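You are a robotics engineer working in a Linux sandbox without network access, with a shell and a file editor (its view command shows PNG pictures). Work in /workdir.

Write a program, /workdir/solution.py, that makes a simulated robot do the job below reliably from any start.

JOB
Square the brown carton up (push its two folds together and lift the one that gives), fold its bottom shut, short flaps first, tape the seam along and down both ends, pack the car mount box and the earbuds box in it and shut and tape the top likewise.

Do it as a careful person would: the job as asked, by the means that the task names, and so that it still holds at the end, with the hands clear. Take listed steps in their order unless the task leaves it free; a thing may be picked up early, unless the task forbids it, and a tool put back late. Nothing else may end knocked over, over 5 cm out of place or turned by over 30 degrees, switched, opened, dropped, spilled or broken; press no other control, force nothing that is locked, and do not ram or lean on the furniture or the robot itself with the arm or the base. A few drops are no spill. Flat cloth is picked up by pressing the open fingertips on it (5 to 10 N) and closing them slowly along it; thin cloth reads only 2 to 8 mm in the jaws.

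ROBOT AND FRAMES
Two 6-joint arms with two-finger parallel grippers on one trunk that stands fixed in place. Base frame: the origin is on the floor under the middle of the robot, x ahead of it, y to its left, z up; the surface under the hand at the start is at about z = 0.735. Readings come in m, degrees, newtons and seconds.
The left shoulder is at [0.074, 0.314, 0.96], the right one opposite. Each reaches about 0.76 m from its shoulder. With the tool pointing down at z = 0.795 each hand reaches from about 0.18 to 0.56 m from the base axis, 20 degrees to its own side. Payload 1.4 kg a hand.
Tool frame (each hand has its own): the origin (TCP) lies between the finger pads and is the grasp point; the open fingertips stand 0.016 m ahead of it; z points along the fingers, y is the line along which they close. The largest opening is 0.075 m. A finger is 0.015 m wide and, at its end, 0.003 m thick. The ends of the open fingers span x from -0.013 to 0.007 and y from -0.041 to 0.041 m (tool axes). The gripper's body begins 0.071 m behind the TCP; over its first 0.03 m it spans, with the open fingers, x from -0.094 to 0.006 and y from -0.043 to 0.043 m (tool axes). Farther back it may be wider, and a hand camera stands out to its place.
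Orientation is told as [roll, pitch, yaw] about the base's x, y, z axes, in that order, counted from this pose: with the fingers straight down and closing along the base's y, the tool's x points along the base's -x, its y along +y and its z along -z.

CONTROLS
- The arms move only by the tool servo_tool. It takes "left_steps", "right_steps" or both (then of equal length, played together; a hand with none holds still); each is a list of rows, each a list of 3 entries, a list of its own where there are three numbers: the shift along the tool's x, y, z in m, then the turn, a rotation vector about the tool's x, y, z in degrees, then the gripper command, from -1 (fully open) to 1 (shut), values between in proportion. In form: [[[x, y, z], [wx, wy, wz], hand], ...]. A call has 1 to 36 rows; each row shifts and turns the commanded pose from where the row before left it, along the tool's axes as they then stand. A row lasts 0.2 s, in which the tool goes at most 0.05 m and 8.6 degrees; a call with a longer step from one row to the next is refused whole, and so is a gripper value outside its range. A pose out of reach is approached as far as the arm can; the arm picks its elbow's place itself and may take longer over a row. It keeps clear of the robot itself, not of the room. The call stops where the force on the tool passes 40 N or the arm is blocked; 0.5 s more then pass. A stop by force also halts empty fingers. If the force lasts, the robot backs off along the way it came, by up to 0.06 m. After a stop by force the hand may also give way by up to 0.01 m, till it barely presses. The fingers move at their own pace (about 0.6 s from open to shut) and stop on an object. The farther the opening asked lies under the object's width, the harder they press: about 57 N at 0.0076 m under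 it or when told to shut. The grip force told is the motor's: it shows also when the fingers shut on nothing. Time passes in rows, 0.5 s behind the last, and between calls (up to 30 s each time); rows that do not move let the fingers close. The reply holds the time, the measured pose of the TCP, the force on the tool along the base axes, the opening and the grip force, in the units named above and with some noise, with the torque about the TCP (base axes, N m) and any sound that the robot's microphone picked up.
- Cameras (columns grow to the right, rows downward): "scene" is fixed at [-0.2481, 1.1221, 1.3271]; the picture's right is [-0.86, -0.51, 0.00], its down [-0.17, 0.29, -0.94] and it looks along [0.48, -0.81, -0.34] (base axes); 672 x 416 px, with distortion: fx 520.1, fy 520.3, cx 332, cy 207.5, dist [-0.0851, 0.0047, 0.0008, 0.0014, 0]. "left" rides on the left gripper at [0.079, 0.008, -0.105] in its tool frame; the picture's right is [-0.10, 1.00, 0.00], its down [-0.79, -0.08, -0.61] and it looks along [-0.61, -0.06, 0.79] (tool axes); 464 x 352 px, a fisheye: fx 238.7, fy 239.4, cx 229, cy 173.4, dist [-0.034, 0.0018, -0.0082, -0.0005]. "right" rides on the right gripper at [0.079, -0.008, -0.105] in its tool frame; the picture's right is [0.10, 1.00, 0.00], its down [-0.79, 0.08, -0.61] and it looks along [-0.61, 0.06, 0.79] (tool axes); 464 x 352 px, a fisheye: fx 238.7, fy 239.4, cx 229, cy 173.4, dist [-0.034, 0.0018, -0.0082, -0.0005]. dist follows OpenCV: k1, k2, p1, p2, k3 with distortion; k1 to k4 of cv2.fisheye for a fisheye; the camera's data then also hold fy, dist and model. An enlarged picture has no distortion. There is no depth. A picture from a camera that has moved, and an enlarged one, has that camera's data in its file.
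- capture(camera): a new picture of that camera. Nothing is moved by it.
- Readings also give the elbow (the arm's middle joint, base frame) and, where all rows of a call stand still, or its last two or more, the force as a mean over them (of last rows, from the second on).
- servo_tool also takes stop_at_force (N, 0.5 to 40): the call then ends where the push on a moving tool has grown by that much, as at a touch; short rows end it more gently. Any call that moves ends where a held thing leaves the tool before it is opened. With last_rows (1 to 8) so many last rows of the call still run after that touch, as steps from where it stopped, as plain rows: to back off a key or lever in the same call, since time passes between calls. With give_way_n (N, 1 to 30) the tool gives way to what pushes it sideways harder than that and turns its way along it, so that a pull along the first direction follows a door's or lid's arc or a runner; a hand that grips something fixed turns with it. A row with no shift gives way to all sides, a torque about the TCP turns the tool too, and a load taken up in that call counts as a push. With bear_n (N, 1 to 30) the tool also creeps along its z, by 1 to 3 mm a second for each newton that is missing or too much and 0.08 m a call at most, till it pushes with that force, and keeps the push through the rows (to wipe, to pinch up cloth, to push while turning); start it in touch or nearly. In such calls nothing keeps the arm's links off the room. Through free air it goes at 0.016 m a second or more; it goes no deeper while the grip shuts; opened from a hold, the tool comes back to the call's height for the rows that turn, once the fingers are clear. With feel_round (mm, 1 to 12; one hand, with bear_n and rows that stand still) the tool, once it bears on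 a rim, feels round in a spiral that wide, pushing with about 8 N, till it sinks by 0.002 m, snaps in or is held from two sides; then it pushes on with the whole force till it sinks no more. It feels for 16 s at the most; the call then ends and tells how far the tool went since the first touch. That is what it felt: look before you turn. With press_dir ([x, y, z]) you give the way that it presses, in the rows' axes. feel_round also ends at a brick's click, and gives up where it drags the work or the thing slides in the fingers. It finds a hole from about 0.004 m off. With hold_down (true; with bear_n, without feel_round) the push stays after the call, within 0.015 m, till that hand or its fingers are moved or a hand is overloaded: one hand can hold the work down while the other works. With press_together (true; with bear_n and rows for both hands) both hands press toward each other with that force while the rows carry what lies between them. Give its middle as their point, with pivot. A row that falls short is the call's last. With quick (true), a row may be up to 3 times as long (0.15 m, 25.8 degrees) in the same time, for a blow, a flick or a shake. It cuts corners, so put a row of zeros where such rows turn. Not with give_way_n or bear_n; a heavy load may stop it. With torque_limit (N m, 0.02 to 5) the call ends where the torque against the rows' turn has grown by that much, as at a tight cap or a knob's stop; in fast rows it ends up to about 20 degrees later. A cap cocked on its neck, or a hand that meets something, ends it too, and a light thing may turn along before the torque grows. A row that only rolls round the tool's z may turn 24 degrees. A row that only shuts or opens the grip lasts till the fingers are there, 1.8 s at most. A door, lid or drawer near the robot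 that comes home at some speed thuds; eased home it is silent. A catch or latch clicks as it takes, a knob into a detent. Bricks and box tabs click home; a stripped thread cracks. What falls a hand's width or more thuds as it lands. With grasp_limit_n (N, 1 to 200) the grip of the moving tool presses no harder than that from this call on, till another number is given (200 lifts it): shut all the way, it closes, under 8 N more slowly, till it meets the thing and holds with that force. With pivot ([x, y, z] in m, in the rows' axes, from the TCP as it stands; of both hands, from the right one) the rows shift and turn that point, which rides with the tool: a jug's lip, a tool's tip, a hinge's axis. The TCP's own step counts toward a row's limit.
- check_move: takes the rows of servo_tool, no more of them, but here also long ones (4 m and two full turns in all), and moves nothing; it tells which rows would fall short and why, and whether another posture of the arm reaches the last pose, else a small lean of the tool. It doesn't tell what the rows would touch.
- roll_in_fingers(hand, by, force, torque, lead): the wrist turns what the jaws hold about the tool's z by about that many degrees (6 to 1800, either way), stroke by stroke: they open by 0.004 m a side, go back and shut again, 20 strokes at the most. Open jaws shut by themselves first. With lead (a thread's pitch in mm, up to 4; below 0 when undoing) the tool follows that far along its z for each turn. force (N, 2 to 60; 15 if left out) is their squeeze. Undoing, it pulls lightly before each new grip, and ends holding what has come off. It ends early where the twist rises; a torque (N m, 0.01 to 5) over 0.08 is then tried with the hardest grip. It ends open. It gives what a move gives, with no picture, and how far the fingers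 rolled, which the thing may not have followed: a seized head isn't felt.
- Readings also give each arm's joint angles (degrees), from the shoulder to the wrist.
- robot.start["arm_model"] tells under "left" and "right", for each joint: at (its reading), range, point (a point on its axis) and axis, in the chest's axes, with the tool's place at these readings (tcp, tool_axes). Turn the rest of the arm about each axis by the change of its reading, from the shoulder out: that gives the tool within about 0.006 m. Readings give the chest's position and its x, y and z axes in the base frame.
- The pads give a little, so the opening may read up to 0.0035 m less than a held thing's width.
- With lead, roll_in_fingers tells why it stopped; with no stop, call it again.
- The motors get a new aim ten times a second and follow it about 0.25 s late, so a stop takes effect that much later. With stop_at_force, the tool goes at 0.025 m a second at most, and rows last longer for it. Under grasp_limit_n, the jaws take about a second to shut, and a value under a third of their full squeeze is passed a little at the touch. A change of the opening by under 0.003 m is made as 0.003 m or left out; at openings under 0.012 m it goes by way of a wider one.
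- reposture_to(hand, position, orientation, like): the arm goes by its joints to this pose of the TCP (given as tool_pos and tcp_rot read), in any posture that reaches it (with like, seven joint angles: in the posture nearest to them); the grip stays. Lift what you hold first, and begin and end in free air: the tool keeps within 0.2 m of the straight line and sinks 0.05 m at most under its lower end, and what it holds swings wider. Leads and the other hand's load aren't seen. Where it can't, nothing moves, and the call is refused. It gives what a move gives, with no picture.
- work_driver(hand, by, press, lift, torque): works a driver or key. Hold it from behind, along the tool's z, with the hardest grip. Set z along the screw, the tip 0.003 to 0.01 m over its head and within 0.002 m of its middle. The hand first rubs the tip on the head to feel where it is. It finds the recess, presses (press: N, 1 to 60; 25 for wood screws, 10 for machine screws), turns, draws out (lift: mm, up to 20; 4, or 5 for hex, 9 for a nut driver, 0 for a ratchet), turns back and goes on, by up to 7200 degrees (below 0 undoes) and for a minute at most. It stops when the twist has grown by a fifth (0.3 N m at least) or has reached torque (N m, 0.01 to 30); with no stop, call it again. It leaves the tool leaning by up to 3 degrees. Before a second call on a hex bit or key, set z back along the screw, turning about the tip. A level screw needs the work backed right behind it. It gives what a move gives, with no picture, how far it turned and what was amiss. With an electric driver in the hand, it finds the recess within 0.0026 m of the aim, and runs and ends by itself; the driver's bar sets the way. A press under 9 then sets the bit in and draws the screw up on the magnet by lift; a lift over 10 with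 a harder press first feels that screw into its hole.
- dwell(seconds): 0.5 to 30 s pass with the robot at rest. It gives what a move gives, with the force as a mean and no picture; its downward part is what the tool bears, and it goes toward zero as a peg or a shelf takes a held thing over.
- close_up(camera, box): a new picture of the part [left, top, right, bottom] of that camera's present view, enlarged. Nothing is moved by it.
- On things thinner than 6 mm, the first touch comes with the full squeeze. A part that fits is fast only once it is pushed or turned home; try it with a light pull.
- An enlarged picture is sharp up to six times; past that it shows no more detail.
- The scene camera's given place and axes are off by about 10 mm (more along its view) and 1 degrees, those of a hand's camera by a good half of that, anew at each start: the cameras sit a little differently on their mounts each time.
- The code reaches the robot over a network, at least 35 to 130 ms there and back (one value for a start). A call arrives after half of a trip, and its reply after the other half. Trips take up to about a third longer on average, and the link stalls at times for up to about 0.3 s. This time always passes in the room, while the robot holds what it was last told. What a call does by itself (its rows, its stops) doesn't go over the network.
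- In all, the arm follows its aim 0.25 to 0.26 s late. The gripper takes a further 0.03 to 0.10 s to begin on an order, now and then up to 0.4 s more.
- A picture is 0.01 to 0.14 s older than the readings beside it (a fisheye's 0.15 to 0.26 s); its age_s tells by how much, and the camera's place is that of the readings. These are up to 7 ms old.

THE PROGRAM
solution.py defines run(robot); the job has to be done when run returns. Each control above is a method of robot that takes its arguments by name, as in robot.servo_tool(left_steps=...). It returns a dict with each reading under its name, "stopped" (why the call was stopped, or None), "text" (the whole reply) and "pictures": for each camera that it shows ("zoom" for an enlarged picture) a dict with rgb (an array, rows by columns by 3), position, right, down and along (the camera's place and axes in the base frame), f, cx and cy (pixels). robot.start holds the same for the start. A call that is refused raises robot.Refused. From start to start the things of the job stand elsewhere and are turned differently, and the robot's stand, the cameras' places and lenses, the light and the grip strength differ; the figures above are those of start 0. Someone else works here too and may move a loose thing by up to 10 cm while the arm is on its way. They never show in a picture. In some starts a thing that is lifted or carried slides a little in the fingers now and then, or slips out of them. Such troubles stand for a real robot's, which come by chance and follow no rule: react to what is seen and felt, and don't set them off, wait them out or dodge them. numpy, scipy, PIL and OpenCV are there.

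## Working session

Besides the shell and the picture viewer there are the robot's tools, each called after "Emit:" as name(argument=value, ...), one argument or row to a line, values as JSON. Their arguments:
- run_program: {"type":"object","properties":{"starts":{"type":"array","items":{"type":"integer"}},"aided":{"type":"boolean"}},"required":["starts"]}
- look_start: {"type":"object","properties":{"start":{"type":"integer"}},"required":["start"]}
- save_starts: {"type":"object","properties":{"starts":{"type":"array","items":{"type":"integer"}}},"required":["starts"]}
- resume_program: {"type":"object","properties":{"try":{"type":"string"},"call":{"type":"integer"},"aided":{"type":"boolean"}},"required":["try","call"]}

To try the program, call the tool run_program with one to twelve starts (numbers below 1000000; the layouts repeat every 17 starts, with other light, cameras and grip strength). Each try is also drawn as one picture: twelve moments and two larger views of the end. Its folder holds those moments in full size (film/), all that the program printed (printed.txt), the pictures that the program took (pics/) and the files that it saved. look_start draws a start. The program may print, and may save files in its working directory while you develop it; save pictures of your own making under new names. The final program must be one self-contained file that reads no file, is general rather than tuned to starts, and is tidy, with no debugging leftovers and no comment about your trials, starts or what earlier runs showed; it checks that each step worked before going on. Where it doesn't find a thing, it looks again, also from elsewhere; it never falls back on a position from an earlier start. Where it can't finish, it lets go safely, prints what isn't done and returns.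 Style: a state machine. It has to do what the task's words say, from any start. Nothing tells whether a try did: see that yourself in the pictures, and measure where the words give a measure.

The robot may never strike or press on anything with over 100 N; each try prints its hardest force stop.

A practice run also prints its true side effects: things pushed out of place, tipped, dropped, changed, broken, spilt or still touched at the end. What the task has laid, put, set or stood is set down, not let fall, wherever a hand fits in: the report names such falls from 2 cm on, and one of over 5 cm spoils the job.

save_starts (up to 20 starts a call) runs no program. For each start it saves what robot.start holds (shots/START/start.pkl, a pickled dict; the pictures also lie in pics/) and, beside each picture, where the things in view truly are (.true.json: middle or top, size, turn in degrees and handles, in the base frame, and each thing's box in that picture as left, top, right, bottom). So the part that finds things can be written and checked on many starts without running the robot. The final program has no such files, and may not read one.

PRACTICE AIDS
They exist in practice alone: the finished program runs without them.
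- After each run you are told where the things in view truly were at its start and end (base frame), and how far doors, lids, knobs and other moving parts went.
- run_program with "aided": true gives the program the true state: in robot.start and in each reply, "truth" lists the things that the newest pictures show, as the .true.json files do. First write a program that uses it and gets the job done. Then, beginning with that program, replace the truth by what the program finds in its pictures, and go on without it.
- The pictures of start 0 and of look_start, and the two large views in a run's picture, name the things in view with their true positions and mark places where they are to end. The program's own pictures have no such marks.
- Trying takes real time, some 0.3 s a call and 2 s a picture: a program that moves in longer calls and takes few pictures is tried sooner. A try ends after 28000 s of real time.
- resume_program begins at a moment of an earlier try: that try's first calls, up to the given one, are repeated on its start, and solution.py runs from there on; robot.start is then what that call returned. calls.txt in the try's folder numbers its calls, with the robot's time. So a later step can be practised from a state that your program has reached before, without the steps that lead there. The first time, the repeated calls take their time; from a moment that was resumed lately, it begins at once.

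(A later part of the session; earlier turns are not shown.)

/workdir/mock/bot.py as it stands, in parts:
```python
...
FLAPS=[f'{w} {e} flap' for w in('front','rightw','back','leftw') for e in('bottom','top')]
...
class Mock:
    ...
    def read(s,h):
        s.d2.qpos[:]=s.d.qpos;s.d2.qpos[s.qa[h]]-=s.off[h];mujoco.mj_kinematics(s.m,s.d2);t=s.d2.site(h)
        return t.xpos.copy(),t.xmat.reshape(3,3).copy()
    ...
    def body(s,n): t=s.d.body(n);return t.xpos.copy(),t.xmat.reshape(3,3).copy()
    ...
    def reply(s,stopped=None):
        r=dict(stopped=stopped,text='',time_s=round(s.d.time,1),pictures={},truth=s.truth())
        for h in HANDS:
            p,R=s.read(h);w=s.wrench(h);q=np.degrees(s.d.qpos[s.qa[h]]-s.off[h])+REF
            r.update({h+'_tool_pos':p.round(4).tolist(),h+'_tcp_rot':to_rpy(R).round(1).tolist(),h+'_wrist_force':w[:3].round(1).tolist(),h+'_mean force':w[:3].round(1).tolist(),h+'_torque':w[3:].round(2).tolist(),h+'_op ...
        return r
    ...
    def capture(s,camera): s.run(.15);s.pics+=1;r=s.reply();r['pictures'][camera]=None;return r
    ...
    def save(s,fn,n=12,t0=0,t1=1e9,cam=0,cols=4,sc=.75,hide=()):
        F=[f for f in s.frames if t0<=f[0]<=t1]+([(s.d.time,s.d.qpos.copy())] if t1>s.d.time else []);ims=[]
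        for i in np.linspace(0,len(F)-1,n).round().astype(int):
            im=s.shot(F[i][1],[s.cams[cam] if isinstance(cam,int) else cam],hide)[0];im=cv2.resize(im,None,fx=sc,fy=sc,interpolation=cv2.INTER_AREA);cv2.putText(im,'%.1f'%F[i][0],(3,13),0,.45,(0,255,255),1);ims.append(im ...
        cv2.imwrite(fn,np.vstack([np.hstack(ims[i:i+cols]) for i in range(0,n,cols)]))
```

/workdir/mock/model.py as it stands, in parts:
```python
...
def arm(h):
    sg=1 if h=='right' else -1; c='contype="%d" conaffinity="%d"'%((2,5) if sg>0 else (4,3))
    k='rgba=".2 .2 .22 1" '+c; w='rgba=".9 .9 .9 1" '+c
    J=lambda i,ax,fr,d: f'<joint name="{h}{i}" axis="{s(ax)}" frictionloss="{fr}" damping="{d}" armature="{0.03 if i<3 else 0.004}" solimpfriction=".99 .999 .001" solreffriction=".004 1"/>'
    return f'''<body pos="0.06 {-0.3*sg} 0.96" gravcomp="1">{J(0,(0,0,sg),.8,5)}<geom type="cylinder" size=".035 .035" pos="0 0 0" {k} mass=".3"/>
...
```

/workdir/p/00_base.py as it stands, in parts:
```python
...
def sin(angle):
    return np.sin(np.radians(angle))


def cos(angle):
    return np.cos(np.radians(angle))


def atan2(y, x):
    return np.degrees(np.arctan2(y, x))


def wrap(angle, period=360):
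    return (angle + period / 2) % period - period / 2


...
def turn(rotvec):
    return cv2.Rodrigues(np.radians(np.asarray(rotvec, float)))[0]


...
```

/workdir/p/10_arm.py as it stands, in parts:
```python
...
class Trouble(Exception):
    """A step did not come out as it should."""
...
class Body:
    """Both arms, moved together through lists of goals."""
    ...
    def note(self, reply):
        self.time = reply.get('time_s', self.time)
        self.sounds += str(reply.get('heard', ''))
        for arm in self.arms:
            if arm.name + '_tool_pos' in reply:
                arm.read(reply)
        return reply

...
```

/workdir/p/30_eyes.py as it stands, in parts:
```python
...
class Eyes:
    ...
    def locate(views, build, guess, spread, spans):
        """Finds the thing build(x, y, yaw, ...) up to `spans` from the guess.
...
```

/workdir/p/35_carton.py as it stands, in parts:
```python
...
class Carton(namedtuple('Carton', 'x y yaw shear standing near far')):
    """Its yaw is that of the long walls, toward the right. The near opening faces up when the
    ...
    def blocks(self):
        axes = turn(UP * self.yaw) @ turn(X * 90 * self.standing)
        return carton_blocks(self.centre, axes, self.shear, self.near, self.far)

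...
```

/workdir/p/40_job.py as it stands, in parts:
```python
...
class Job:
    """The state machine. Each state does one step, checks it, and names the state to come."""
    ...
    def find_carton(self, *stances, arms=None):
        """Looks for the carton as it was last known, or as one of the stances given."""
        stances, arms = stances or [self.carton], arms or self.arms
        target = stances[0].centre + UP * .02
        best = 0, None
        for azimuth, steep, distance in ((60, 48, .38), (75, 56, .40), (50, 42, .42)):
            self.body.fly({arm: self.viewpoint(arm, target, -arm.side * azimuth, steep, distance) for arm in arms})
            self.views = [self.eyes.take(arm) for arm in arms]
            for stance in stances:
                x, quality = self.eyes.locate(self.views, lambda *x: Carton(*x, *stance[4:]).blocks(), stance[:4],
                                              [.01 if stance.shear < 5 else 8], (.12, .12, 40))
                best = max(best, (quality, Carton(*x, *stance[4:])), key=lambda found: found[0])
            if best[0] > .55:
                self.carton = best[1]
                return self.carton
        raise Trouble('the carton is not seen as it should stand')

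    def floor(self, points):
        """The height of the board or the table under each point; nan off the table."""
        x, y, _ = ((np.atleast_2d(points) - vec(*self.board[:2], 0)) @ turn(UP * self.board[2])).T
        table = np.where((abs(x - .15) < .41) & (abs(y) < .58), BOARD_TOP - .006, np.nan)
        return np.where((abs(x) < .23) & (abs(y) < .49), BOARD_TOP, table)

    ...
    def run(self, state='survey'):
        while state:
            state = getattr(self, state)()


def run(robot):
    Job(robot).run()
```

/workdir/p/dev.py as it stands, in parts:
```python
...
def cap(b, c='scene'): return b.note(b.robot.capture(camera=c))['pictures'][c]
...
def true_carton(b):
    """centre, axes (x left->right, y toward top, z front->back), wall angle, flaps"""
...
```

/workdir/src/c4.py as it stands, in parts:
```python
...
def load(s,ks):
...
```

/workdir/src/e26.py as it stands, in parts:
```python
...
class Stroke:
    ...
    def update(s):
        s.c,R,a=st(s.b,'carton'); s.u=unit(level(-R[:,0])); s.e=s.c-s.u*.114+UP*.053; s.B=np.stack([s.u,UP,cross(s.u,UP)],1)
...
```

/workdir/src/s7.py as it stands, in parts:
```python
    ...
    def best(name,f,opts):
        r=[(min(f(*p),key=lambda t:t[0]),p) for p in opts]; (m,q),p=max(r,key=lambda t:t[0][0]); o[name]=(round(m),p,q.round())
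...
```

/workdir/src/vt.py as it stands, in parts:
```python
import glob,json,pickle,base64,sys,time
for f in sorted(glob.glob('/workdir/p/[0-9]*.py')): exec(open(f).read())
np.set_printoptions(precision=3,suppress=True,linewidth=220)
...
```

```bash
cd /workdir; cat p/dev.py mk.sh mock/model.py mock/bot.py mock/run.py mock/run2.py
```

```text
# ---------------------------------------------------------------- DEV ONLY
import pickle, base64, time as _time
np.set_printoptions(precision=3, suppress=True, linewidth=220)
TRUTH = {}
def to_rpy(R): return Rotation.from_matrix(R @ TOOL_DOWN).as_euler('xyz', degrees=True)
_note = Body.note
def _dev_note(self, reply):
    _note(self, reply); self.last = reply
    if 'truth' in reply:
        self.fresh = {t['name'].replace('brown carton ', ''): t for t in reply['truth'] or []}; TRUTH.update(self.fresh)
    if reply.get('heard'): print('HEARD', self.time, reply['heard'])
    if reply.get('stopped'): print('STOPPED', self.time, reply['stopped'])
    odd = [l for l in reply['text'].split('\n') if not l.startswith(('left_', 'right_', 'time_s', 'chest', 'heard', 'left joints allow', 'right joints allow', 'truth', 'stops so far', 'stopped'))]
    if odd and 'pictures' not in reply or odd and not reply['pictures']: print('TEXT', self.time, odd)
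    return reply
Body.note = _dev_note
_joints = Arm.joints
_warned = set()
def _dev_joints(self, goal):
    q, m = self.ik(goal.p - goal.R @ goal.at, goal.R)
    key = (self.name, *np.round(goal.p / .04))
    if m < 2 and key not in _warned: _warned.add(key); print('!! reach', self.name, goal.p, to_rpy(goal.R).round(), q.round(), round(m, 1))
    return q
Arm.joints = _dev_joints
_play = Body.play
def _dev_play(self, plans, **o):
    ok = _play(self, plans, **o)
    if type(self.robot).__name__ != 'Mock':
        open('state.txt', 'a').write(repr((self.time, {a.name: base64.b64encode(pickle.dumps(a.__dict__)).decode() for a in self.arms})) + '\n')
    return ok
Body.play = _dev_play
def restore(body):
    body.note(body.robot.start)
    for t, d in globals().get('STATES', []):
        if t <= body.time + .01:
            for a in body.arms: a.__dict__.update(pickle.loads(base64.b64decode(d[a.name])))
    for L in globals().get('RESUME', []):
        if all(np.allclose(L[a.name]['tool_pos'], a.read_pose[0], atol=.002) for a in body.arms):
            for a in body.arms: a.command = (np.array(L[a.name]['cmd']), rpy(*L[a.name]['rot'])); a.grip = L[a.name]['g']
    body.note(body.robot.start)
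def cap(b, c='scene'): return b.note(b.robot.capture(camera=c))['pictures'][c]
def pin_project(cam, P):
    P = np.atleast_2d(P) - cam['position']
    x, y, z = P @ cam['right'], P @ cam['down'], P @ cam['along']
    d = cam.get('dist'); fy = cam.get('fy', cam['f'])
    if d is None: a, b = x/z, y/z
    elif cam['model'] == 'fisheye':
        r = np.hypot(x, y) + 1e-12; t = np.arctan2(r, z); t2 = t*t
        k = t*(1+t2*(d[0]+t2*(d[1]+t2*(d[2]+t2*d[3]))))/r; a, b = x*k, y*k
    else:
        x, y = x/z, y/z; r2 = x*x+y*y; k = 1+r2*(d[0]+r2*(d[1]+r2*d[4]))
        a = x*k+2*d[2]*x*y+d[3]*(r2+2*x*x); b = y*k+d[2]*(r2+2*y*y)+2*d[3]*x*y
    return np.stack([cam['cx']+cam['f']*a, cam['cy']+fy*b], -1)
def zoom_at(b, cam, P, half=60):
    c = cap(b, cam); u, v = pin_project(c, P)[0]; H, W = c['rgb'].shape[:2]
    u = np.clip(u, half, W-half); v = np.clip(v, half, H-half)
    return b.note(b.robot.close_up(camera=cam, box=[int(x) for x in (u-half, v-half, u+half, v+half)]))
def true_carton(b):
    """centre, axes (x left->right, y toward top, z front->back), wall angle, flaps"""
    if type(b.robot).__name__ == 'Mock':
        p, R = b.robot.body('carton'); a = b.robot.d.joint('right wall').qpos[0]
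        return p + R @ vec(0.075*np.cos(a), 0, 0.075*np.sin(a)), R, np.degrees(a), {}
    if 'brown carton' not in b.fresh or sum('wall' in k or 'flap' in k for k in b.fresh) < 3: cap(b)
    T = b.fresh
    if 'brown carton' not in T: return None
    a = next((T[k]['now'] if k != 'back wall' else 180-T[k]['now'] for k in ('right wall','left wall','back wall') if k in T), 90)
    d = 0.0765*vec(cos(a), 0, sin(a))
    mid = {'front': -d, 'back': d, 'left': vec(-.112,0,0), 'right': vec(.112,0,0)}
    M, P = [mid['front']], [T['brown carton']['centre']]
    for w, c in mid.items():
        if w+' wall' in T: M.append(c); P.append(T[w+' wall']['centre'])
        for e, sg in (('top', 1), ('bottom', -1)):
            if f'{w} {e} flap' in T: M.append(c + vec(0, sg*(.051 if w in ('front','back') else .047), 0)); P.append(T[f'{w} {e} flap']['pivot'])
    M, P = np.array(M), np.array(P)
    R = Rotation.align_vectors(P-P.mean(0), M-M.mean(0))[0].as_matrix()
    ab = lambda n: ''.join(w[0] for w in n.split()[:2]) if not n.startswith('back') else 'k'+n.split()[1][0]
    return P.mean(0) - R @ M.mean(0), R, a, {ab(n): round(t['now']) for n, t in sorted(T.items()) if 'flap' in n and abs(t['now']) > .9}
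def st(b, tag=''):
    c, R, a, f = true_carton(b)
    print(tag, 't=%.0f' % b.time, 'c', c, 'x', R[:,0].round(2), 'top', R[:,1].round(2), 'wall %.0f' % a, f)
    return c, R, a
def show(b, tag, *arms):
    for a in arms or b.arms:
        p, R = a.pose(); p1, R1 = a.fk(a.q)
        print(tag, 't=%.1f' % b.time, a.name[0], 'tip', p, 'rpy', to_rpy(R).round(), 'err', ((p - p1 - R1 @ TIP)*1000).round(), 'F', a.force, 'o', a.opening, 'q', a.read_joints.round())
#!/bin/bash
# mk.sh "script ..." [run prefix whose saved state is restored]
cd /workdir; cat p/[0-9]*.py p/dev.py > solution.py
if [ -n "$2" ]; then
  f=$(find runs/$2* -name state.txt | head -1); g=$(find runs/$2* -name log.txt | head -1)
  if [ -n "$f" ]; then python3 - $f ${3:-1e9} >> solution.py <<'P'
import sys
L=[eval(l) for l in open(sys.argv[1])]; L=[x for x in L if x[0]<=float(sys.argv[2])+.01]
print('STATES=',repr(L[-1:]))
P
  else (echo "RESUME=["; sed 's/$/,/' $g; echo "]") >> solution.py; fi
fi
cat $1 >> solution.py; python3 -m py_compile solution.py
"""Offline stand-in for the work cell, built from measurements of the pictures and readings."""
import numpy as np, mujoco
from scipy.spatial.transform import Rotation as Rot
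from scipy.spatial import ConvexHull
import cv2
def s(v): return ' '.join('%.5f'%x for x in np.ravel(v))
def quat(R): return s(Rot.from_matrix(R).as_quat()[[3,0,1,2]])
def Rz(a): return Rot.from_euler('z',a,degrees=True).as_matrix()
FING=[(-.008,0,.016),(.006,0,.016),(-.008,.003,.016),(.006,.003,.016),(-.013,0,.011),(-.088,0,-.057),(.006,0,-.066),(-.088,0,-.066),(.006,.03,-.066),(.006,.03,-.058),(-.088,.028,-.066),(-.088,.028,-.058)]
def arm(h):
    sg=1 if h=='right' else -1; c='contype="%d" conaffinity="%d"'%((2,5) if sg>0 else (4,3))
    k='rgba=".2 .2 .22 1" '+c; w='rgba=".9 .9 .9 1" '+c
    J=lambda i,ax,fr,d: f'<joint name="{h}{i}" axis="{s(ax)}" frictionloss="{fr}" damping="{d}" armature="{0.03 if i<3 else 0.004}" solimpfriction=".99 .999 .001" solreffriction=".004 1"/>'
    return f'''<body pos="0.06 {-0.3*sg} 0.96" gravcomp="1">{J(0,(0,0,sg),.8,5)}<geom type="cylinder" size=".035 .035" pos="0 0 0" {k} mass=".3"/>
<body pos=".02 0 0" gravcomp="1">{J(1,(0,1,0),1.,5)}<geom name="{h}_upper" type="capsule" fromto="0 0 .03 0 0 .264" size=".036" {w} mass="1.2"/>
<body pos="0 0 .264" gravcomp="1">{J(2,(0,1,0),1.,5)}<geom name="{h}_fore" type="capsule" fromto=".03 0 .06 .245 0 .06" size=".031" {w} mass=".9"/>
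<body pos=".245 0 .06" gravcomp="1">{J(3,(0,1,0),.12,1.2)}<geom name="{h}_w4" type="cylinder" fromto=".04 0 -.074 .098 0 -.074" size=".031" {k} mass=".35"/><geom name="{h}_w4b" type="box" pos=".05 0 -.03" size=".025 .028 .025" {k} mass=".05"/>
<body pos="0 0 -.074" gravcomp="1">{J(4,(-sg,0,0),.1,1.0)}<geom name="{h}_w5" type="cylinder" fromto="0 0 .03 0 0 -.035" size=".031" {k} mass=".35"/>
<body gravcomp="1">{J(5,(0,0,-sg),.06,.6)}<body name="{h}" pos="-.044 0 -.1663" quat="0 0 1 0" gravcomp="1"><site name="{h}"/>
<geom name="{h}_motor" type="cylinder" fromto="-.044 0 -.131 -.044 0 -.085" size=".031" {k} mass=".35"/>
<geom name="{h}_body" type="box" pos="-.044 0 -.079" size=".048 .043 .008" {k} mass=".1"/>
<geom name="{h}_stalk" type="capsule" fromto="-.015 0 -.118 .08 0 -.118" size=".006" {k} mass=".01"/>
<geom name="{h}_cam" type="box" pos=".087 {-.008*sg} -.116" size=".013 .013 .013" euler="0 -37 0" {k} mass=".03"/>
<body gravcomp="1"><joint name="{h}a" type="slide" axis="0 1 0" range="0 .0375" damping="120" armature=".5"/><geom name="{h}_fa" type="mesh" mesh="fa" {k} mass=".05" friction="1 .004 .0001" condim="4"/></body>
<body gravcomp="1"><joint name="{h}b" type="slide" axis="0 -1 0" range="0 .0375" damping="120" armature=".5"/><geom name="{h}_fb" type="mesh" mesh="fb" {k} mass=".05" friction="1 .004 .0001" condim="4"/></body>
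</body></body></body></body></body></body></body>'''
L,W,H,FL,T=.22,.15,.101,.076,.0036
def carton(pos,yaw,P):
    col='rgba=".75 .56 .33 1" friction=".5 .002 .0001" contype="8" conaffinity="15"'
    def panel(name,ln,long):
        hh=H/2 if long else H/2-.004; m=.55
        o=f'<geom name="{name}" type="box" pos="{ln/2} 0 0" size="{ln/2-.002} {hh} {T/2}" mass="{ln*H*m}" {col}/>'
        for e,sg in (('bottom',-1),('top',1)):
            fl=FL if long else FL-.003
            o+=f'<body name="{name} {e} flap" pos="{ln/2} {sg*hh} 0"><joint name="{name} {e} flap" axis="{sg} 0 0" range="-150 150" damping=".002" armature="2e-5"/><geom name="{name} {e} flap" type="box" pos="0 {sg*fl/2} 0" size="{ln/2-(.001 if long else .005)} {fl/2-.0005} {T/2}" mass="{ln*FL*m}" {col}/></body>'
        return o
    j=lambda n,r:f'<joint name="{n}" axis="0 -1 0" range="{r}" damping=".003" armature="1e-4"/>'
    return f'''<body name="carton" pos="{s(pos)}" quat="{quat(Rz(yaw))}"><freejoint name="carton"/><body pos="{-L/2} 0 0" name="front">{panel('front',L,1)}
<body name="right" pos="{L} 0 0">{j('right wall','2 178')}{panel('rightw',W,0)}<body name="back" pos="{W} 0 0">{j('back wall','0 180')}{panel('back',L,1)}
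<body name="leftw" pos="{L} 0 0">{j('left wall','0 180')}{panel('leftw',W,0)}</body></body></body></body></body>'''.replace('name="right" pos','name="rightw" pos')
def gun(pos,yaw):
    c='contype="1" conaffinity="7"'
    return f'''<body name="gun" pos="{s(pos)}" quat="{quat(Rz(yaw))}"><freejoint name="gun"/>
<geom name="handle" type="box" size=".0635 .0125 .015" rgba=".8 .1 .1 1" mass=".06" {c} friction=".8 .004 .0001"/>
<geom name="roll" type="cylinder" pos=".1205 .024 0" size=".0525 .024" rgba=".8 .5 .1 1" mass=".16" {c} friction=".5"/>
<geom name="roller" type="cylinder" pos=".2235 -.034 0" size=".012 .026" rgba=".1 .1 .1 1" mass=".02" {c} friction=".1" priority="1"/>
<geom name="blade" type="box" pos=".208 -.014 0" euler="0 0 47" size=".0063 .0006 .025" rgba=".9 .9 .9 1" mass=".005" {c}/>
<geom name="plate" type="mesh" mesh="plate" rgba=".6 .6 .6 1" mass=".08" {c} friction=".5"/></body>'''
def xml(lay,P=None):
    bx,by=lay['board']
    def box(n,sz,col,m):
        x,y,a=lay[n]; return f'<body name="{n}" pos="{x} {y} {.741+sz[2]/2}" quat="{quat(Rz(a))}"><freejoint name="{n}"/><geom name="{n}" type="box" size="{s(np.array(sz)/2)}" rgba="{col}" mass="{m}" contype="1" conaffinity="7" friction=".6"/></body>'
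    pl=[(x,y,z) for x,y in ((.048,-.02),(.048,.037),(.15,.04),(.208,-.0135),(.228,-.03),(.222,-.04)) for z in (-.029,-.027)]
    ex=''.join(f'<exclude body1="{a}" body2="{b}"/>' for a,b in (('front','leftw'),('front','back'),('rightw','leftw')))
    walls=['front','rightw','back','leftw']
    for w in walls:
        for w2 in walls:
            for e in ('bottom','top'):
                if w!=w2: ex+=f'<exclude body1="{w}" body2="{w2} {e} flap"/>'
    return f'''<mujoco><compiler angle="degree"/><option timestep=".002" integrator="implicitfast" cone="elliptic" impratio="10" noslip_iterations="2"><flag multiccd="enable"/></option>
<default><geom solref=".005 1" solimp=".95 .99 .001"/></default>
<asset><mesh name="fa" vertex="{s(FING)}"/><mesh name="fb" vertex="{s(np.array(FING)*[1,-1,1])}"/><mesh name="plate" vertex="{s(pl)}"/></asset>
<worldbody><geom name="table" type="box" pos="{bx+.15} {by} .715" size=".41 .58 .02" rgba=".95 .95 .92 1" contype="1" conaffinity="7" friction=".5"/>
<geom name="board" type="box" pos="{bx} {by} .736" size=".23 .49 .005" rgba=".55 .58 .62 1" contype="1" conaffinity="7" friction=".5"/>
<geom name="stand" type="box" pos="0 0 .835" size=".148 .43 .035" rgba=".15 .15 .17 1" contype="1" conaffinity="7"/>
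<geom name="leaflet" type="box" pos="{bx+.35} {by-.04} .868" euler="0 30 0" size=".002 .2 .145" rgba="1 1 1 1" contype="1" conaffinity="7"/>
{arm('left')}{arm('right')}{carton((*lay['carton'][:2],.743),lay['carton'][2],P)}{gun((*lay['gun'][:2],.77),lay['gun'][2])}
{box('car mount box',(.055,.105,.048),'.5 .2 .6 1',.15)}{box('earbuds box',(.054,.075,.032),'.95 .7 .1 1',.06)}</worldbody>
<contact>{ex}</contact>
<equality><joint joint1="back wall" joint2="right wall" polycoef="3.14159 -1 0 0 0" solref=".004 1" solimp=".99 .999 .001"/><joint joint1="left wall" joint2="right wall" solref=".004 1" solimp=".99 .999 .001"/>
<joint joint1="lefta" joint2="leftb" solref=".004 1" solimp=".99 .999 .001"/><joint joint1="righta" joint2="rightb" solref=".004 1" solimp=".99 .999 .001"/></equality></mujoco>'''
def hulls(m):
    out=[]
        t,z=m.geom_type[g],m.geom_size[g]; a=np.arange(10)*np.pi/5; ring=np.c_[np.cos(a),np.sin(a),0*a]*z[0]
        if t==6: v=np.array([(x,y,w) for x in(-1,1) for y in(-1,1) for w in(-1,1)])*z
        elif t==5: v=np.r_[ring+[0,0,z[1]],ring-[0,0,z[1]]]
        elif t==3: v=np.r_[ring+[0,0,z[1]],ring-[0,0,z[1]],ring*.6+[0,0,z[1]+z[0]*.8],ring*.6-[0,0,z[1]+z[0]*.8]]
        else: i=m.geom_dataid[g]; v=m.mesh_vert[m.mesh_vertadr[i]:m.mesh_vertadr[i]+m.mesh_vertnum[i]].astype(float)
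        hl=ConvexHull(v); eq=np.unique(hl.equations.round(5),axis=0); faces=[]
        for e in eq:
            p=v[abs(v@e[:3]+e[3])<2e-5]
            if len(p)<3: continue
            c=p.mean(0);u=(p[0]-c);u/=np.linalg.norm(u)+1e-12;w=np.cross(e[:3],u)
            faces.append((p[np.argsort(np.arctan2((p-c)@w,(p-c)@u))],e[:3]))
        out.append(faces)
    return out
def view(pos,at,f=620,size=(520,400)):
    al=np.array(at,float)-pos;al/=np.linalg.norm(al);r=np.cross(al,[0,0,1]);r/=np.linalg.norm(r)
    return dict(position=np.array(pos,float),along=al,right=r,down=np.cross(al,r),f=f,cx=size[0]/2,cy=size[1]/2,size=size)
def render(m,d,Hs,cam,hide=()):
    w,h=cam['size'];img=np.full((h,w,3),60,np.uint8);zb=np.zeros((h,w),np.float32);ids=np.zeros((h,w),np.int32);n=0
    C=np.array([cam['right'],cam['down'],cam['along']]);U,V=np.meshgrid((np.arange(w)-cam['cx'])/cam['f'],(np.arange(h)-cam['cy'])/cam['f'])
    for g,faces in enumerate(Hs):
        if any(k in (m.geom(g).name or '') for k in hide): continue
        R=C@d.geom_xmat[g].reshape(3,3);p=C@(d.geom_xpos[g]-cam['position'])
        for P,nr in faces:
            Q=P@R.T+p;N=R@nr;dd=N@Q[0]
            if dd>=0: continue
            if Q[:,2].min()<.02:
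                o=[]
                for a,b in zip(Q,np.roll(Q,-1,0)):
                    if a[2]>=.02:o.append(a)
                    if (a[2]>=.02)!=(b[2]>=.02):o.append(a+(b-a)*(.02-a[2])/(b[2]-a[2]))
                if len(o)<3: continue
                Q=np.array(o)
            uv=Q[:,:2]/Q[:,2:]*cam['f']+[cam['cx'],cam['cy']]
            x0,y0=np.maximum(uv.min(0).astype(int),0);x1,y1=np.minimum(uv.max(0).astype(int)+2,[w,h])
            if x1<=x0 or y1<=y0: continue
            k=np.zeros((y1-y0,x1-x0),np.uint8);cv2.fillConvexPoly(k,np.round((uv-[x0,y0])*8).astype(np.int32),1,shift=3)
            sl=np.s_[y0:y1,x0:x1];iz=np.minimum((N[0]*U[sl]+N[1]*V[sl]+N[2])/dd,1/Q[:,2].min());ok=(k>0)&(iz>zb[sl]);n+=1
            zb[sl][ok]=iz[ok];ids[sl][ok]=g+1
            img[sl][ok]=np.clip((m.geom_rgba[g,[2,1,0]]*.85+.12)*255*(.7+.35*(C.T@N)@[-.35,.3,.88]),0,255)
    e=(ids!=np.roll(ids,1,0))|(ids!=np.roll(ids,1,1));img[e]//=2
    return img
import sys,json,pickle,copy,os
sys.path.insert(0,os.path.dirname(__file__))
from model import *
_g={};exec(open('/workdir/src/x_lib.py').read(),_g)
ik,rpy,to_rpy,rv,to_rv,QLO,QHI=[_g[k] for k in 'ik rpy to_rpy rv to_rv QLO QHI'.split()]
REF=np.array([0,0,90,90,90,0.]);KP=np.array([80,80,80,11,11,11.]);HANDS=('left','right')
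BOARD={0:(.485,-.085),7:(.535,-.092)}
def layout(n):
    n%=17;T={}
    for c in ('scene','left','right'):
        for t in json.load(open(f'/workdir/shots/{n}/pics/000_{c}.true.json'))['things']: T[t['name']]=t
    f=lambda k:(*T[k]['centre'][:2],T[k]['yaw'])
    b=T['packing board']['centre'][:2] if 'packing board' in T else BOARD[n]
    lay={'board':b,'carton':f('brown carton'),'gun':(b[0]-.097,b[1]-.385,10.),'car mount box':f('car mount box'),'earbuds box':f('earbuds box')}
    S=pickle.load(open(f'/workdir/shots/{n}/start.pkl','rb'));lay['q']={h:np.delete(S[h+'_joint angles'],2) for h in HANDS}
    return lay
FLAPS=[f'{w} {e} flap' for w in('front','rightw','back','leftw') for e in('bottom','top')]
class Refused(Exception): pass
class Mock:
    Refused=Refused
    def __init__(s,n=0,lay=None,err=0,seed=0,film=2.0):
        lay={**layout(n),**(lay or {})};s.lay=lay;s.rng=np.random.default_rng(seed)
        s.m=m=mujoco.MjModel.from_xml_string(xml(lay));s.d=d=mujoco.MjData(m);s.H=hulls(m)
        s.qa={h:np.array([m.joint(f'{h}{i}').qposadr[0] for i in range(6)]) for h in HANDS}
        s.va={h:np.array([m.joint(f'{h}{i}').dofadr[0] for i in range(6)]) for h in HANDS}
        s.off={h:np.radians(s.rng.normal(size=6)*[.3,.4,.4,1.5,1.5,2])*err for h in HANDS}
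        s.cmd={};s.grip={h:-1. for h in HANDS};s.glim={h:57. for h in HANDS};s.aim={};s.qt={}
        for h in HANDS:
            s.qt[h]=np.radians(lay['q'][h]-REF);s.aim[h]=s.qt[h].copy();d.qpos[s.qa[h]]=s.qt[h]+s.off[h]
            d.joint(h+'a').qpos=d.joint(h+'b').qpos=.0375;m.jnt_stiffness[[m.joint(f'{h}{i}').id for i in range(6)]]=KP;m.qpos_spring[s.qa[h]]=d.qpos[s.qa[h]]
        d.joint('right wall').qpos=d.joint('left wall').qpos=np.radians(2);d.joint('back wall').qpos=np.radians(178)
        s.d2=mujoco.MjData(m);s.frames=[];s.film=film;s.nextf=0;s.hits={};s.calls=0;s.pics=0;s.hook=None
        s.cams=[view((.15,.62,1.3),(.42,-.05,.84)),view((1.0,-.45,1.35),(.40,-.05,.84))]
        s.aff=0;s.hinges();mujoco.mj_forward(m,d)
        for h in HANDS: s.cmd[h]=s.read(h)
        s.run(.3);s.start=s.reply()
    def hinges(s):
        m=s.m;j=m.joint('right wall');m.jnt_stiffness[j.id]=.15;m.dof_frictionloss[j.dofadr]=.05;m.qpos_spring[j.qposadr]=1.35
        m.dof_solimp[j.dofadr]=[.99,.999,.001,.5,2];m.dof_solref[j.dofadr]=[.004,1]
        for f in FLAPS:
            j=m.joint(f);m.jnt_stiffness[j.id]=.02;m.dof_frictionloss[j.dofadr]=.03;m.dof_solimp[j.dofadr]=[.99,.999,.001,.5,2];m.dof_solref[j.dofadr]=[.004,1]
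    def creases(s):
        a=15 if s.d.joint('right wall').qpos[0]>.5 else 7
        if a!=s.aff:
            s.aff=a
            for g in range(s.m.ngeom):
                if s.m.geom_contype[g]==8: s.m.geom_conaffinity[g]=a
    def read(s,h):
        s.d2.qpos[:]=s.d.qpos;s.d2.qpos[s.qa[h]]-=s.off[h];mujoco.mj_kinematics(s.m,s.d2);t=s.d2.site(h)
        return t.xpos.copy(),t.xmat.reshape(3,3).copy()
    def true(s,h): t=s.d.site(h);return t.xpos.copy(),t.xmat.reshape(3,3).copy()
    def body(s,n): t=s.d.body(n);return t.xpos.copy(),t.xmat.reshape(3,3).copy()
    def wrench(s,h):
        J=np.zeros((6,s.m.nv));mujoco.mj_jacSite(s.m,s.d,J[:3],J[3:],s.m.site(h).id);J=J[:,s.va[h]]
        tau=KP*(s.m.qpos_spring[s.qa[h]]-s.d.qpos[s.qa[h]])-s.m.dof_damping[s.va[h]]*s.d.qvel[s.va[h]]
        return -np.linalg.solve(J@J.T+1e-3*np.eye(6),J@tau)
    def run(s,T):
        m,d=s.m,s.d
        for _ in range(int(round(T/.01))):
            for h in HANDS:
                s.aim[h]+=(s.qt[h]-s.aim[h])*.07;m.qpos_spring[s.qa[h]]=s.aim[h]+s.off[h]
                o=d.joint(h+'a').qpos[0]*2;want=.075*(1-s.grip[h])/2-(.008 if s.grip[h]>.995 else 0)
                f=np.clip((want-o)*7500,-s.glim[h],57);f=np.clip(f,-s.glim[h],15)
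                if abs(d.joint(h+'a').qvel[0])>.062: f=np.clip(f,-7,7)
                d.joint(h+'a').qfrc_applied=d.joint(h+'b').qfrc_applied=f
            s.creases();mujoco.mj_step(m,d,5)
            if s.hook: s.hook(s)
            if s.film and d.time>=s.nextf: s.nextf=d.time+s.film;s.frames.append((d.time,d.qpos.copy()))
        f=np.zeros(6)
        for i in range(d.ncon):
            a,b=[m.geom(g).name for g in d.contact.geom[i]];ra,rb=[x.startswith(('left_','right_')) for x in(a,b)]
            fa,fb=[x.endswith(('_fa','_fb')) for x in(a,b)]
            if (ra and not fa) or (rb and not fb) or (ra and rb) or ((ra or rb) and ({a,b}&{'stand','leaflet'})) or 'leaflet' in(a,b) and 'table' not in (a,b):
                mujoco.mj_contactForce(m,d,i,f)
                if f[0]>.05:
                    k=tuple(sorted((a,b)));o=s.hits.get(k,(round(d.time,1),0,0));s.hits[k]=(o[0],round(d.time,1),round(float(max(o[2],f[0])),1))
    def truth(s):
        d=s.d;p,R=s.body('carton');out=[dict(name='brown carton',centre=p.round(3).tolist(),yaw=round(np.degrees(np.arctan2(R[1,0],R[0,0]))),tilt=round(np.degrees(np.arccos(np.clip(R[2,2],-1,1)))))]
        for f in FLAPS+['right wall']: out.append(dict(name='brown carton '+f.replace('w ',' '),now=float(np.degrees(d.joint(f).qpos[0]))))
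        return out
    def reply(s,stopped=None):
        r=dict(stopped=stopped,text='',time_s=round(s.d.time,1),pictures={},truth=s.truth())
        for h in HANDS:
            p,R=s.read(h);w=s.wrench(h);q=np.degrees(s.d.qpos[s.qa[h]]-s.off[h])+REF
            r.update({h+'_tool_pos':p.round(4).tolist(),h+'_tcp_rot':to_rpy(R).round(1).tolist(),h+'_wrist_force':w[:3].round(1).tolist(),h+'_mean force':w[:3].round(1).tolist(),h+'_torque':w[3:].round(2).tolist(),h+'_opening':round(max(0,s.d.joint(h+'a').qpos[0]*2),4),h+'_finger_force':abs(s.d.joint(h+'a').qfrc_applied[0]),h+'_joint angles':np.insert(q,2,0).round(1).tolist()})
        return r
    def servo_tool(s,left_steps=None,right_steps=None,stop_at_force=None,grasp_limit_n=None,**kw):
        rows={h:r for h,r in zip(HANDS,(left_steps,right_steps)) if r};n=len(next(iter(rows.values())));s.calls+=1
        if not 1<=n<=36 or any(len(r)!=n for r in rows.values()): raise Refused('rows')
        for h,r in rows.items():
            if grasp_limit_n: s.glim[h]=min(57,grasp_limit_n)
            for a,w,g in r:
                if np.linalg.norm(a)>.0501 or np.linalg.norm(w)>8.61 or abs(g)>1: raise Refused('step %s %s %s'%(a,w,g))
        s.run(.1);f0={h:s.wrench(h)[:3] for h in rows};stop=None
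        for i in range(n):
            k=4 if not stop_at_force else max(4,int(np.ceil(max(np.linalg.norm(r[i][0]) for r in rows.values())/.025/.05)))
            if all(not np.any(r[i][0]) and not np.any(r[i][1]) for r in rows.values()) and any(abs(r[i][2]-s.grip[h])>.01 for h,r in rows.items()): k=16
            b={h:s.cmd[h] for h in rows}
            for j in range(1,k+1):
                for h,r in rows.items():
                    p,R=b[h];s.cmd[h]=(p+R@np.array(r[i][0])*j/k,R@rv(np.array(r[i][1])*j/k));s.grip[h]=r[i][2]
                    q,mg=ik(h,*s.cmd[h])
                    if (mg<0 or abs(np.radians(q-REF)-s.qt[h]).max()>.3) and j==k: print('MOCK: reach t=%.1f'%s.d.time,h,q.round(),round(mg,1))
                    s.qt[h]=np.radians(np.clip(q,QLO,QHI)-REF)
                s.run(.05)
                for h in rows:
                    f=s.wrench(h)[:3];dr=b[h][1]@np.array(rows[h][i][0]);nd=np.linalg.norm(dr)
                    if np.linalg.norm(f)>40: stop='the force on the tool passed its limit'
                    elif stop_at_force and nd>0 and -(f-f0[h])@dr/nd>stop_at_force: stop='touch'
                if stop: break
            if stop: break
        if stop:
            for h in rows: s.cmd[h]=s.read(h);s.qt[h]=s.d.qpos[s.qa[h]]-s.off[h]
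        s.run(.55);return s.reply(stop)
    def dwell(s,seconds): s.run(min(seconds,2));return s.reply()
    def capture(s,camera): s.run(.15);s.pics+=1;r=s.reply();r['pictures'][camera]=None;return r
    def shot(s,qpos=None,cams=None,hide=()):
        s.d2.qpos[:]=s.d.qpos if qpos is None else qpos;mujoco.mj_kinematics(s.m,s.d2)
        return [render(s.m,s.d2,s.H,c,hide) for c in cams or s.cams]
    def save(s,fn,n=12,t0=0,t1=1e9,cam=0,cols=4,sc=.75,hide=()):
        F=[f for f in s.frames if t0<=f[0]<=t1]+([(s.d.time,s.d.qpos.copy())] if t1>s.d.time else []);ims=[]
        for i in np.linspace(0,len(F)-1,n).round().astype(int):
            im=s.shot(F[i][1],[s.cams[cam] if isinstance(cam,int) else cam],hide)[0];im=cv2.resize(im,None,fx=sc,fy=sc,interpolation=cv2.INTER_AREA);cv2.putText(im,'%.1f'%F[i][0],(3,13),0,.45,(0,255,255),1);ims.append(im)
        cv2.imwrite(fn,np.vstack([np.hstack(ims[i:i+cols]) for i in range(0,n,cols)]))
import sys,time;sys.path.insert(0,'/workdir/mock')
from bot import *
g={};exec(open('/workdir/solution.py').read(),g)
r=Mock(int(sys.argv[1]) if len(sys.argv)>1 else 0,film=.5);t=time.time()
try: g['run'](r)
finally:
    print('sim',r.d.time,'real',time.time()-t,r.hits);r.save('/workdir/v/m.png',cam=int(sys.argv[2]) if len(sys.argv)>2 else 0)
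import sys,time;sys.path.insert(0,'/workdir/mock')
from bot import *
g={};exec(open('/workdir/solution.py').read(),g)
r=Mock(0,film=.5);t=time.time();d=r.d
for n in('right wall','left wall','back wall'): d.joint(n).qpos=np.pi/2
if sys.argv[1]=='lying': d.joint('carton').qpos[:2]=(.42,.01)
if sys.argv[1]=='up':
    R=g['Ry'](90)@g['Rz'](-90);d.joint('carton').qpos=[float(sys.argv[3])-.075 if len(sys.argv)>3 else .355,0,.868,*Rot.from_matrix(R).as_quat()[[3,0,1,2]]]
r.run(.3);r.start=r.reply()
try: g['run'](r)
finally:
    print('sim',r.d.time,'real',time.time()-t,r.hits);r.save('/workdir/v/m.png',cam=int(sys.argv[2]) if len(sys.argv)>2 else 0)
```

```bash
cd /workdir; cat > mock/job.py <<'E'
"""python3 mock/job.py START [first state] [last state] : the job in the mock with oracle perception; snapshots in mock/snap"""
import sys,time,glob,traceback;sys.path.insert(0,'/workdir/mock')
from bot import *
src=''.join(open(f).read() for f in sorted(glob.glob('/workdir/p/[0-9]*.py')))+open('/workdir/p/dev.py').read()
open('/tmp/mock_src.py','w').write(src)
import importlib.util
spec=importlib.util.spec_from_file_location('mock_src','/tmp/mock_src.py');S=importlib.util.module_from_spec(spec);sys.modules['mock_src']=S;spec.loader.exec_module(S)
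N=int(sys.argv[1]);first=int(sys.argv[2]) if len(sys.argv)>2 else 0;last=int(sys.argv[3]) if len(sys.argv)>3 else 99
r=Mock(N,film=.5);m,d=r.m,r.d
vec,UP=S.vec,S.UP
r.peak={f:0 for f in FLAPS};r.taped=set()
def hinge_hook(s):
    for f in FLAPS:
        j=m.joint(f);a=d.joint(f).qpos[0];sg=1
        if f in s.taped: m.jnt_stiffness[j.id]=3;m.qpos_spring[j.qposadr]=np.pi/2;continue
        s.peak[f]=max(s.peak[f],a);m.jnt_stiffness[j.id]=.25 if f[0] in 'fb' else .12;m.dof_frictionloss[j.dofadr]=.01
        m.qpos_spring[j.qposadr]=(.6 if f[0] in 'fb' else .68)*s.peak[f] if s.peak[f]>.7 else 0
    j=m.joint('right wall')
    if s.taped: m.jnt_stiffness[j.id]=10
    if s.taped or d.joint('right wall').qpos[0]>2.2: m.qpos_spring[j.qposadr]=np.pi/2
r.hook=hinge_hook
def yaw_of(v): return np.degrees(np.arctan2(v[1],v[0]))
def oracle_carton(stances):
    c,R,a,_=S.true_carton(job.body);standing=abs(R[2,1])>.7
    st=next((s for s in stances if s.standing==standing),None)
    if st is None: raise S.Trouble('oracle: stance')
    yaw=st.yaw+S.wrap(yaw_of(R[:,0])-st.yaw,180)
    axes=S.turn(UP*yaw)@S.turn(S.X*90*standing);side=R@vec(S.cos(a),0,S.sin(a));side*=np.sign(side@axes[:,2])
    return st._replace(x=c[0],y=c[1],yaw=yaw,shear=S.atan2(side@axes[:,2],side@axes[:,0]))
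def thing(name):
    p,R=r.body('gun' if name==S.GUN else name)
    return vec(p[0],p[1],yaw_of(R[:,0]) if name==S.GUN else S.wrap(yaw_of(R[:,1]),180))
class Eyes:
    def __init__(s,body): s.body=body
    def take(s,arm): s.body.note(r.capture(arm.name))
    def calibrate(s,views):
        c=oracle_carton([S.Carton(0,0,-60,2,False,0,0)]);return vec(*c[:3]),vec(*r.lay['board'],0),1
S.Eyes=Eyes
def look(s,stances): 
    try: return 1,oracle_carton(stances)
    except S.Trouble: return 0,None
S.Job.match=look
def spot(s,name,views,guess,spans):
    p=thing(name)
    if name!=S.GUN: p[2]=guess[2]+S.wrap(p[2]-guess[2],180)
    return p
S.Job.spot=spot
_rs=S.Job.run_strip
def run_strip(s):
    R=r.body('carton')[1];e='top' if R[2,1]>0 else 'bottom'
    r.taped|={f'front {e} flap',f'back {e} flap'};_rs(s)
S.Job.run_strip=run_strip
job=S.Job(r);state='survey';os.makedirs('/workdir/mock/snap',exist_ok=True)
def snap(k): return f'/workdir/mock/snap/{N}_{k}.pkl'
KEYS='cmd grip glim aim qt peak taped'.split()
if first:
    D=pickle.load(open(snap(first),'rb'));d.qpos[:]=D['qpos'];d.time=D['t'];m.qpos_spring[:]=D['spring'];r.nextf=d.time;r.frames=[]
    for k in KEYS: setattr(r,k,D[k])
    S.load_job(job,D['job']);state=D['state'];r.run(.2);job.body.note(r.reply())
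k=first;t=time.time();t0=d.time
try:
    while state and k<=last:
        pickle.dump(dict(qpos=d.qpos.copy(),t=d.time,spring=m.qpos_spring.copy(),job=S.dump_job(job),state=state,**{n:getattr(r,n) for n in KEYS}),open(snap(k),'wb'))
        t0=d.time;r.hits={};print('==',k,state,'t=%.0f'%d.time,flush=True);state=getattr(job,state)();k+=1
        c,R,a,_=S.true_carton(job.body);print('   c',c,'x',R[:,0].round(2),'top',R[:,1].round(2),'wall %.0f'%a,[round(np.degrees(d.joint(f).qpos[0])) for f in FLAPS],r.hits or '')
except Exception: traceback.print_exc(limit=-3);print(r.hits)
print('sim %.0f real %.0f calls %d pics %d'%(d.time,time.time()-t,r.calls,r.pics),{n:thing(n).round(3).tolist() for n in (*S.BOXES,S.GUN)})
r.save('/workdir/v/m.png',t0=float(os.environ.get('T0',t0)),t1=float(os.environ.get('T1',1e9)),cam=int(os.environ.get('CAM',0)))
E
python3 - <<'E'
import re
s=open('/workdir/p/40_job.py').read()
old=s[s.index("            for stance in stances:\n                x, quality"):s.index("            if best[0] > .55:")]
s=s.replace(old,"            best = max(best, self.match(stances), key=lambda found: found[0])\n")
s=s.replace('''    def floor(self, points):''','''    def match(self, stances):
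        """The share of the edges shown for the stance that suits the last views best, and that stance."""
        found = []
        for stance in stances:
            x, quality = self.eyes.locate(self.views, lambda *x: Carton(*x, *stance[4:]).blocks(), stance[:4],
                                          [.01 if stance.shear < 5 else 8], (.12, .12, 40))
            found.append((quality, Carton(*x, *stance[4:])))
        return max(found, key=lambda match: match[0])

    def floor(self, points):''')
open('/workdir/p/40_job.py','w').write(s)
s=open('/workdir/p/dev.py').read()
old=s[s.index("_play = Body.play"):s.index("def cap(b")]
s=s.replace(old,'''def _plain(v):
    if isinstance(v, Arm): return ('@arm', v.name)
    if isinstance(v, (Carton, Held)): return ('@' + type(v).__name__, [_plain(x) for x in v])
    if isinstance(v, dict): return ('@dict', [(_plain(k), _plain(x)) for k, x in v.items()])
    if type(v) in (list, tuple): return type(v)(_plain(x) for x in v)
    return v
def _rich(v, job):
    if type(v) is tuple and len(v) == 2 and isinstance(v[0], str) and v[0][:1] == '@':
        if v[0] == '@arm': return getattr(job, v[1])
        if v[0] == '@dict': return {_rich(k, job): _rich(x, job) for k, x in v[1]}
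        return globals()[v[0][1:]](*[_rich(x, job) for x in v[1]])
    if type(v) in (list, tuple): return type(v)(_rich(x, job) for x in v)
    return v
def _parts(job): return dict(job=job, eyes=job.eyes, left=job.left, right=job.right)
def dump_job(job):
    skip = ('body', 'eyes', 'left', 'right', 'arms', 'views')
    return {n: _plain({k: v for k, v in o.__dict__.items() if k not in skip}) for n, o in _parts(job).items()}
def load_job(job, D):
    for n, o in _parts(job).items(): o.__dict__.update(_rich(D[n], job))
''')
open('/workdir/p/dev.py','w').write(s)
E
python3 mock/job.py 0 2>&1 | tail -60
```

```text
== 0 survey t=0
TEXT 3.5 ['']
TEXT 6.9 ['']
TEXT 9.4 ['']
TEXT 12.6 ['']
TEXT 17.0 ['']
TEXT 20.1 ['']
   c [ 0.435 -0.055  0.803] x [ 0. -1.  0.] top [ 1.  0. -0.] wall 53 [0, 0, -3, -3, 3, 0, 0, 0] 
== 1 make_room t=20
Traceback (most recent call last):
  File "/workdir/mock/job.py", line 64, in <module>
    t0=d.time;r.hits={};print('==',k,state,'t=%.0f'%d.time,flush=True);state=getattr(job,state)();k+=1
                                                                             ~~~~~~~~~~~~~~~~~~^^
  File "/tmp/mock_src.py", line 1039, in make_room
    raise Trouble(f'there is no room for the {name}')
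mock_src.Trouble: there is no room for the car mount box
TEXT 22.4 ['']
TEXT 23.6 ['']
TEXT 24.8 ['']
TEXT 25.7 ['']
TEXT 26.9 ['']
TEXT 28.8 ['']
{}
sim 29 real 1 calls 12 pics 14 {'car mount box': [0.335, 0.272, -47.907], 'earbuds box': [0.555, 0.281, 86.0], 'tape gun': [0.388, -0.47, 10.001]}
```

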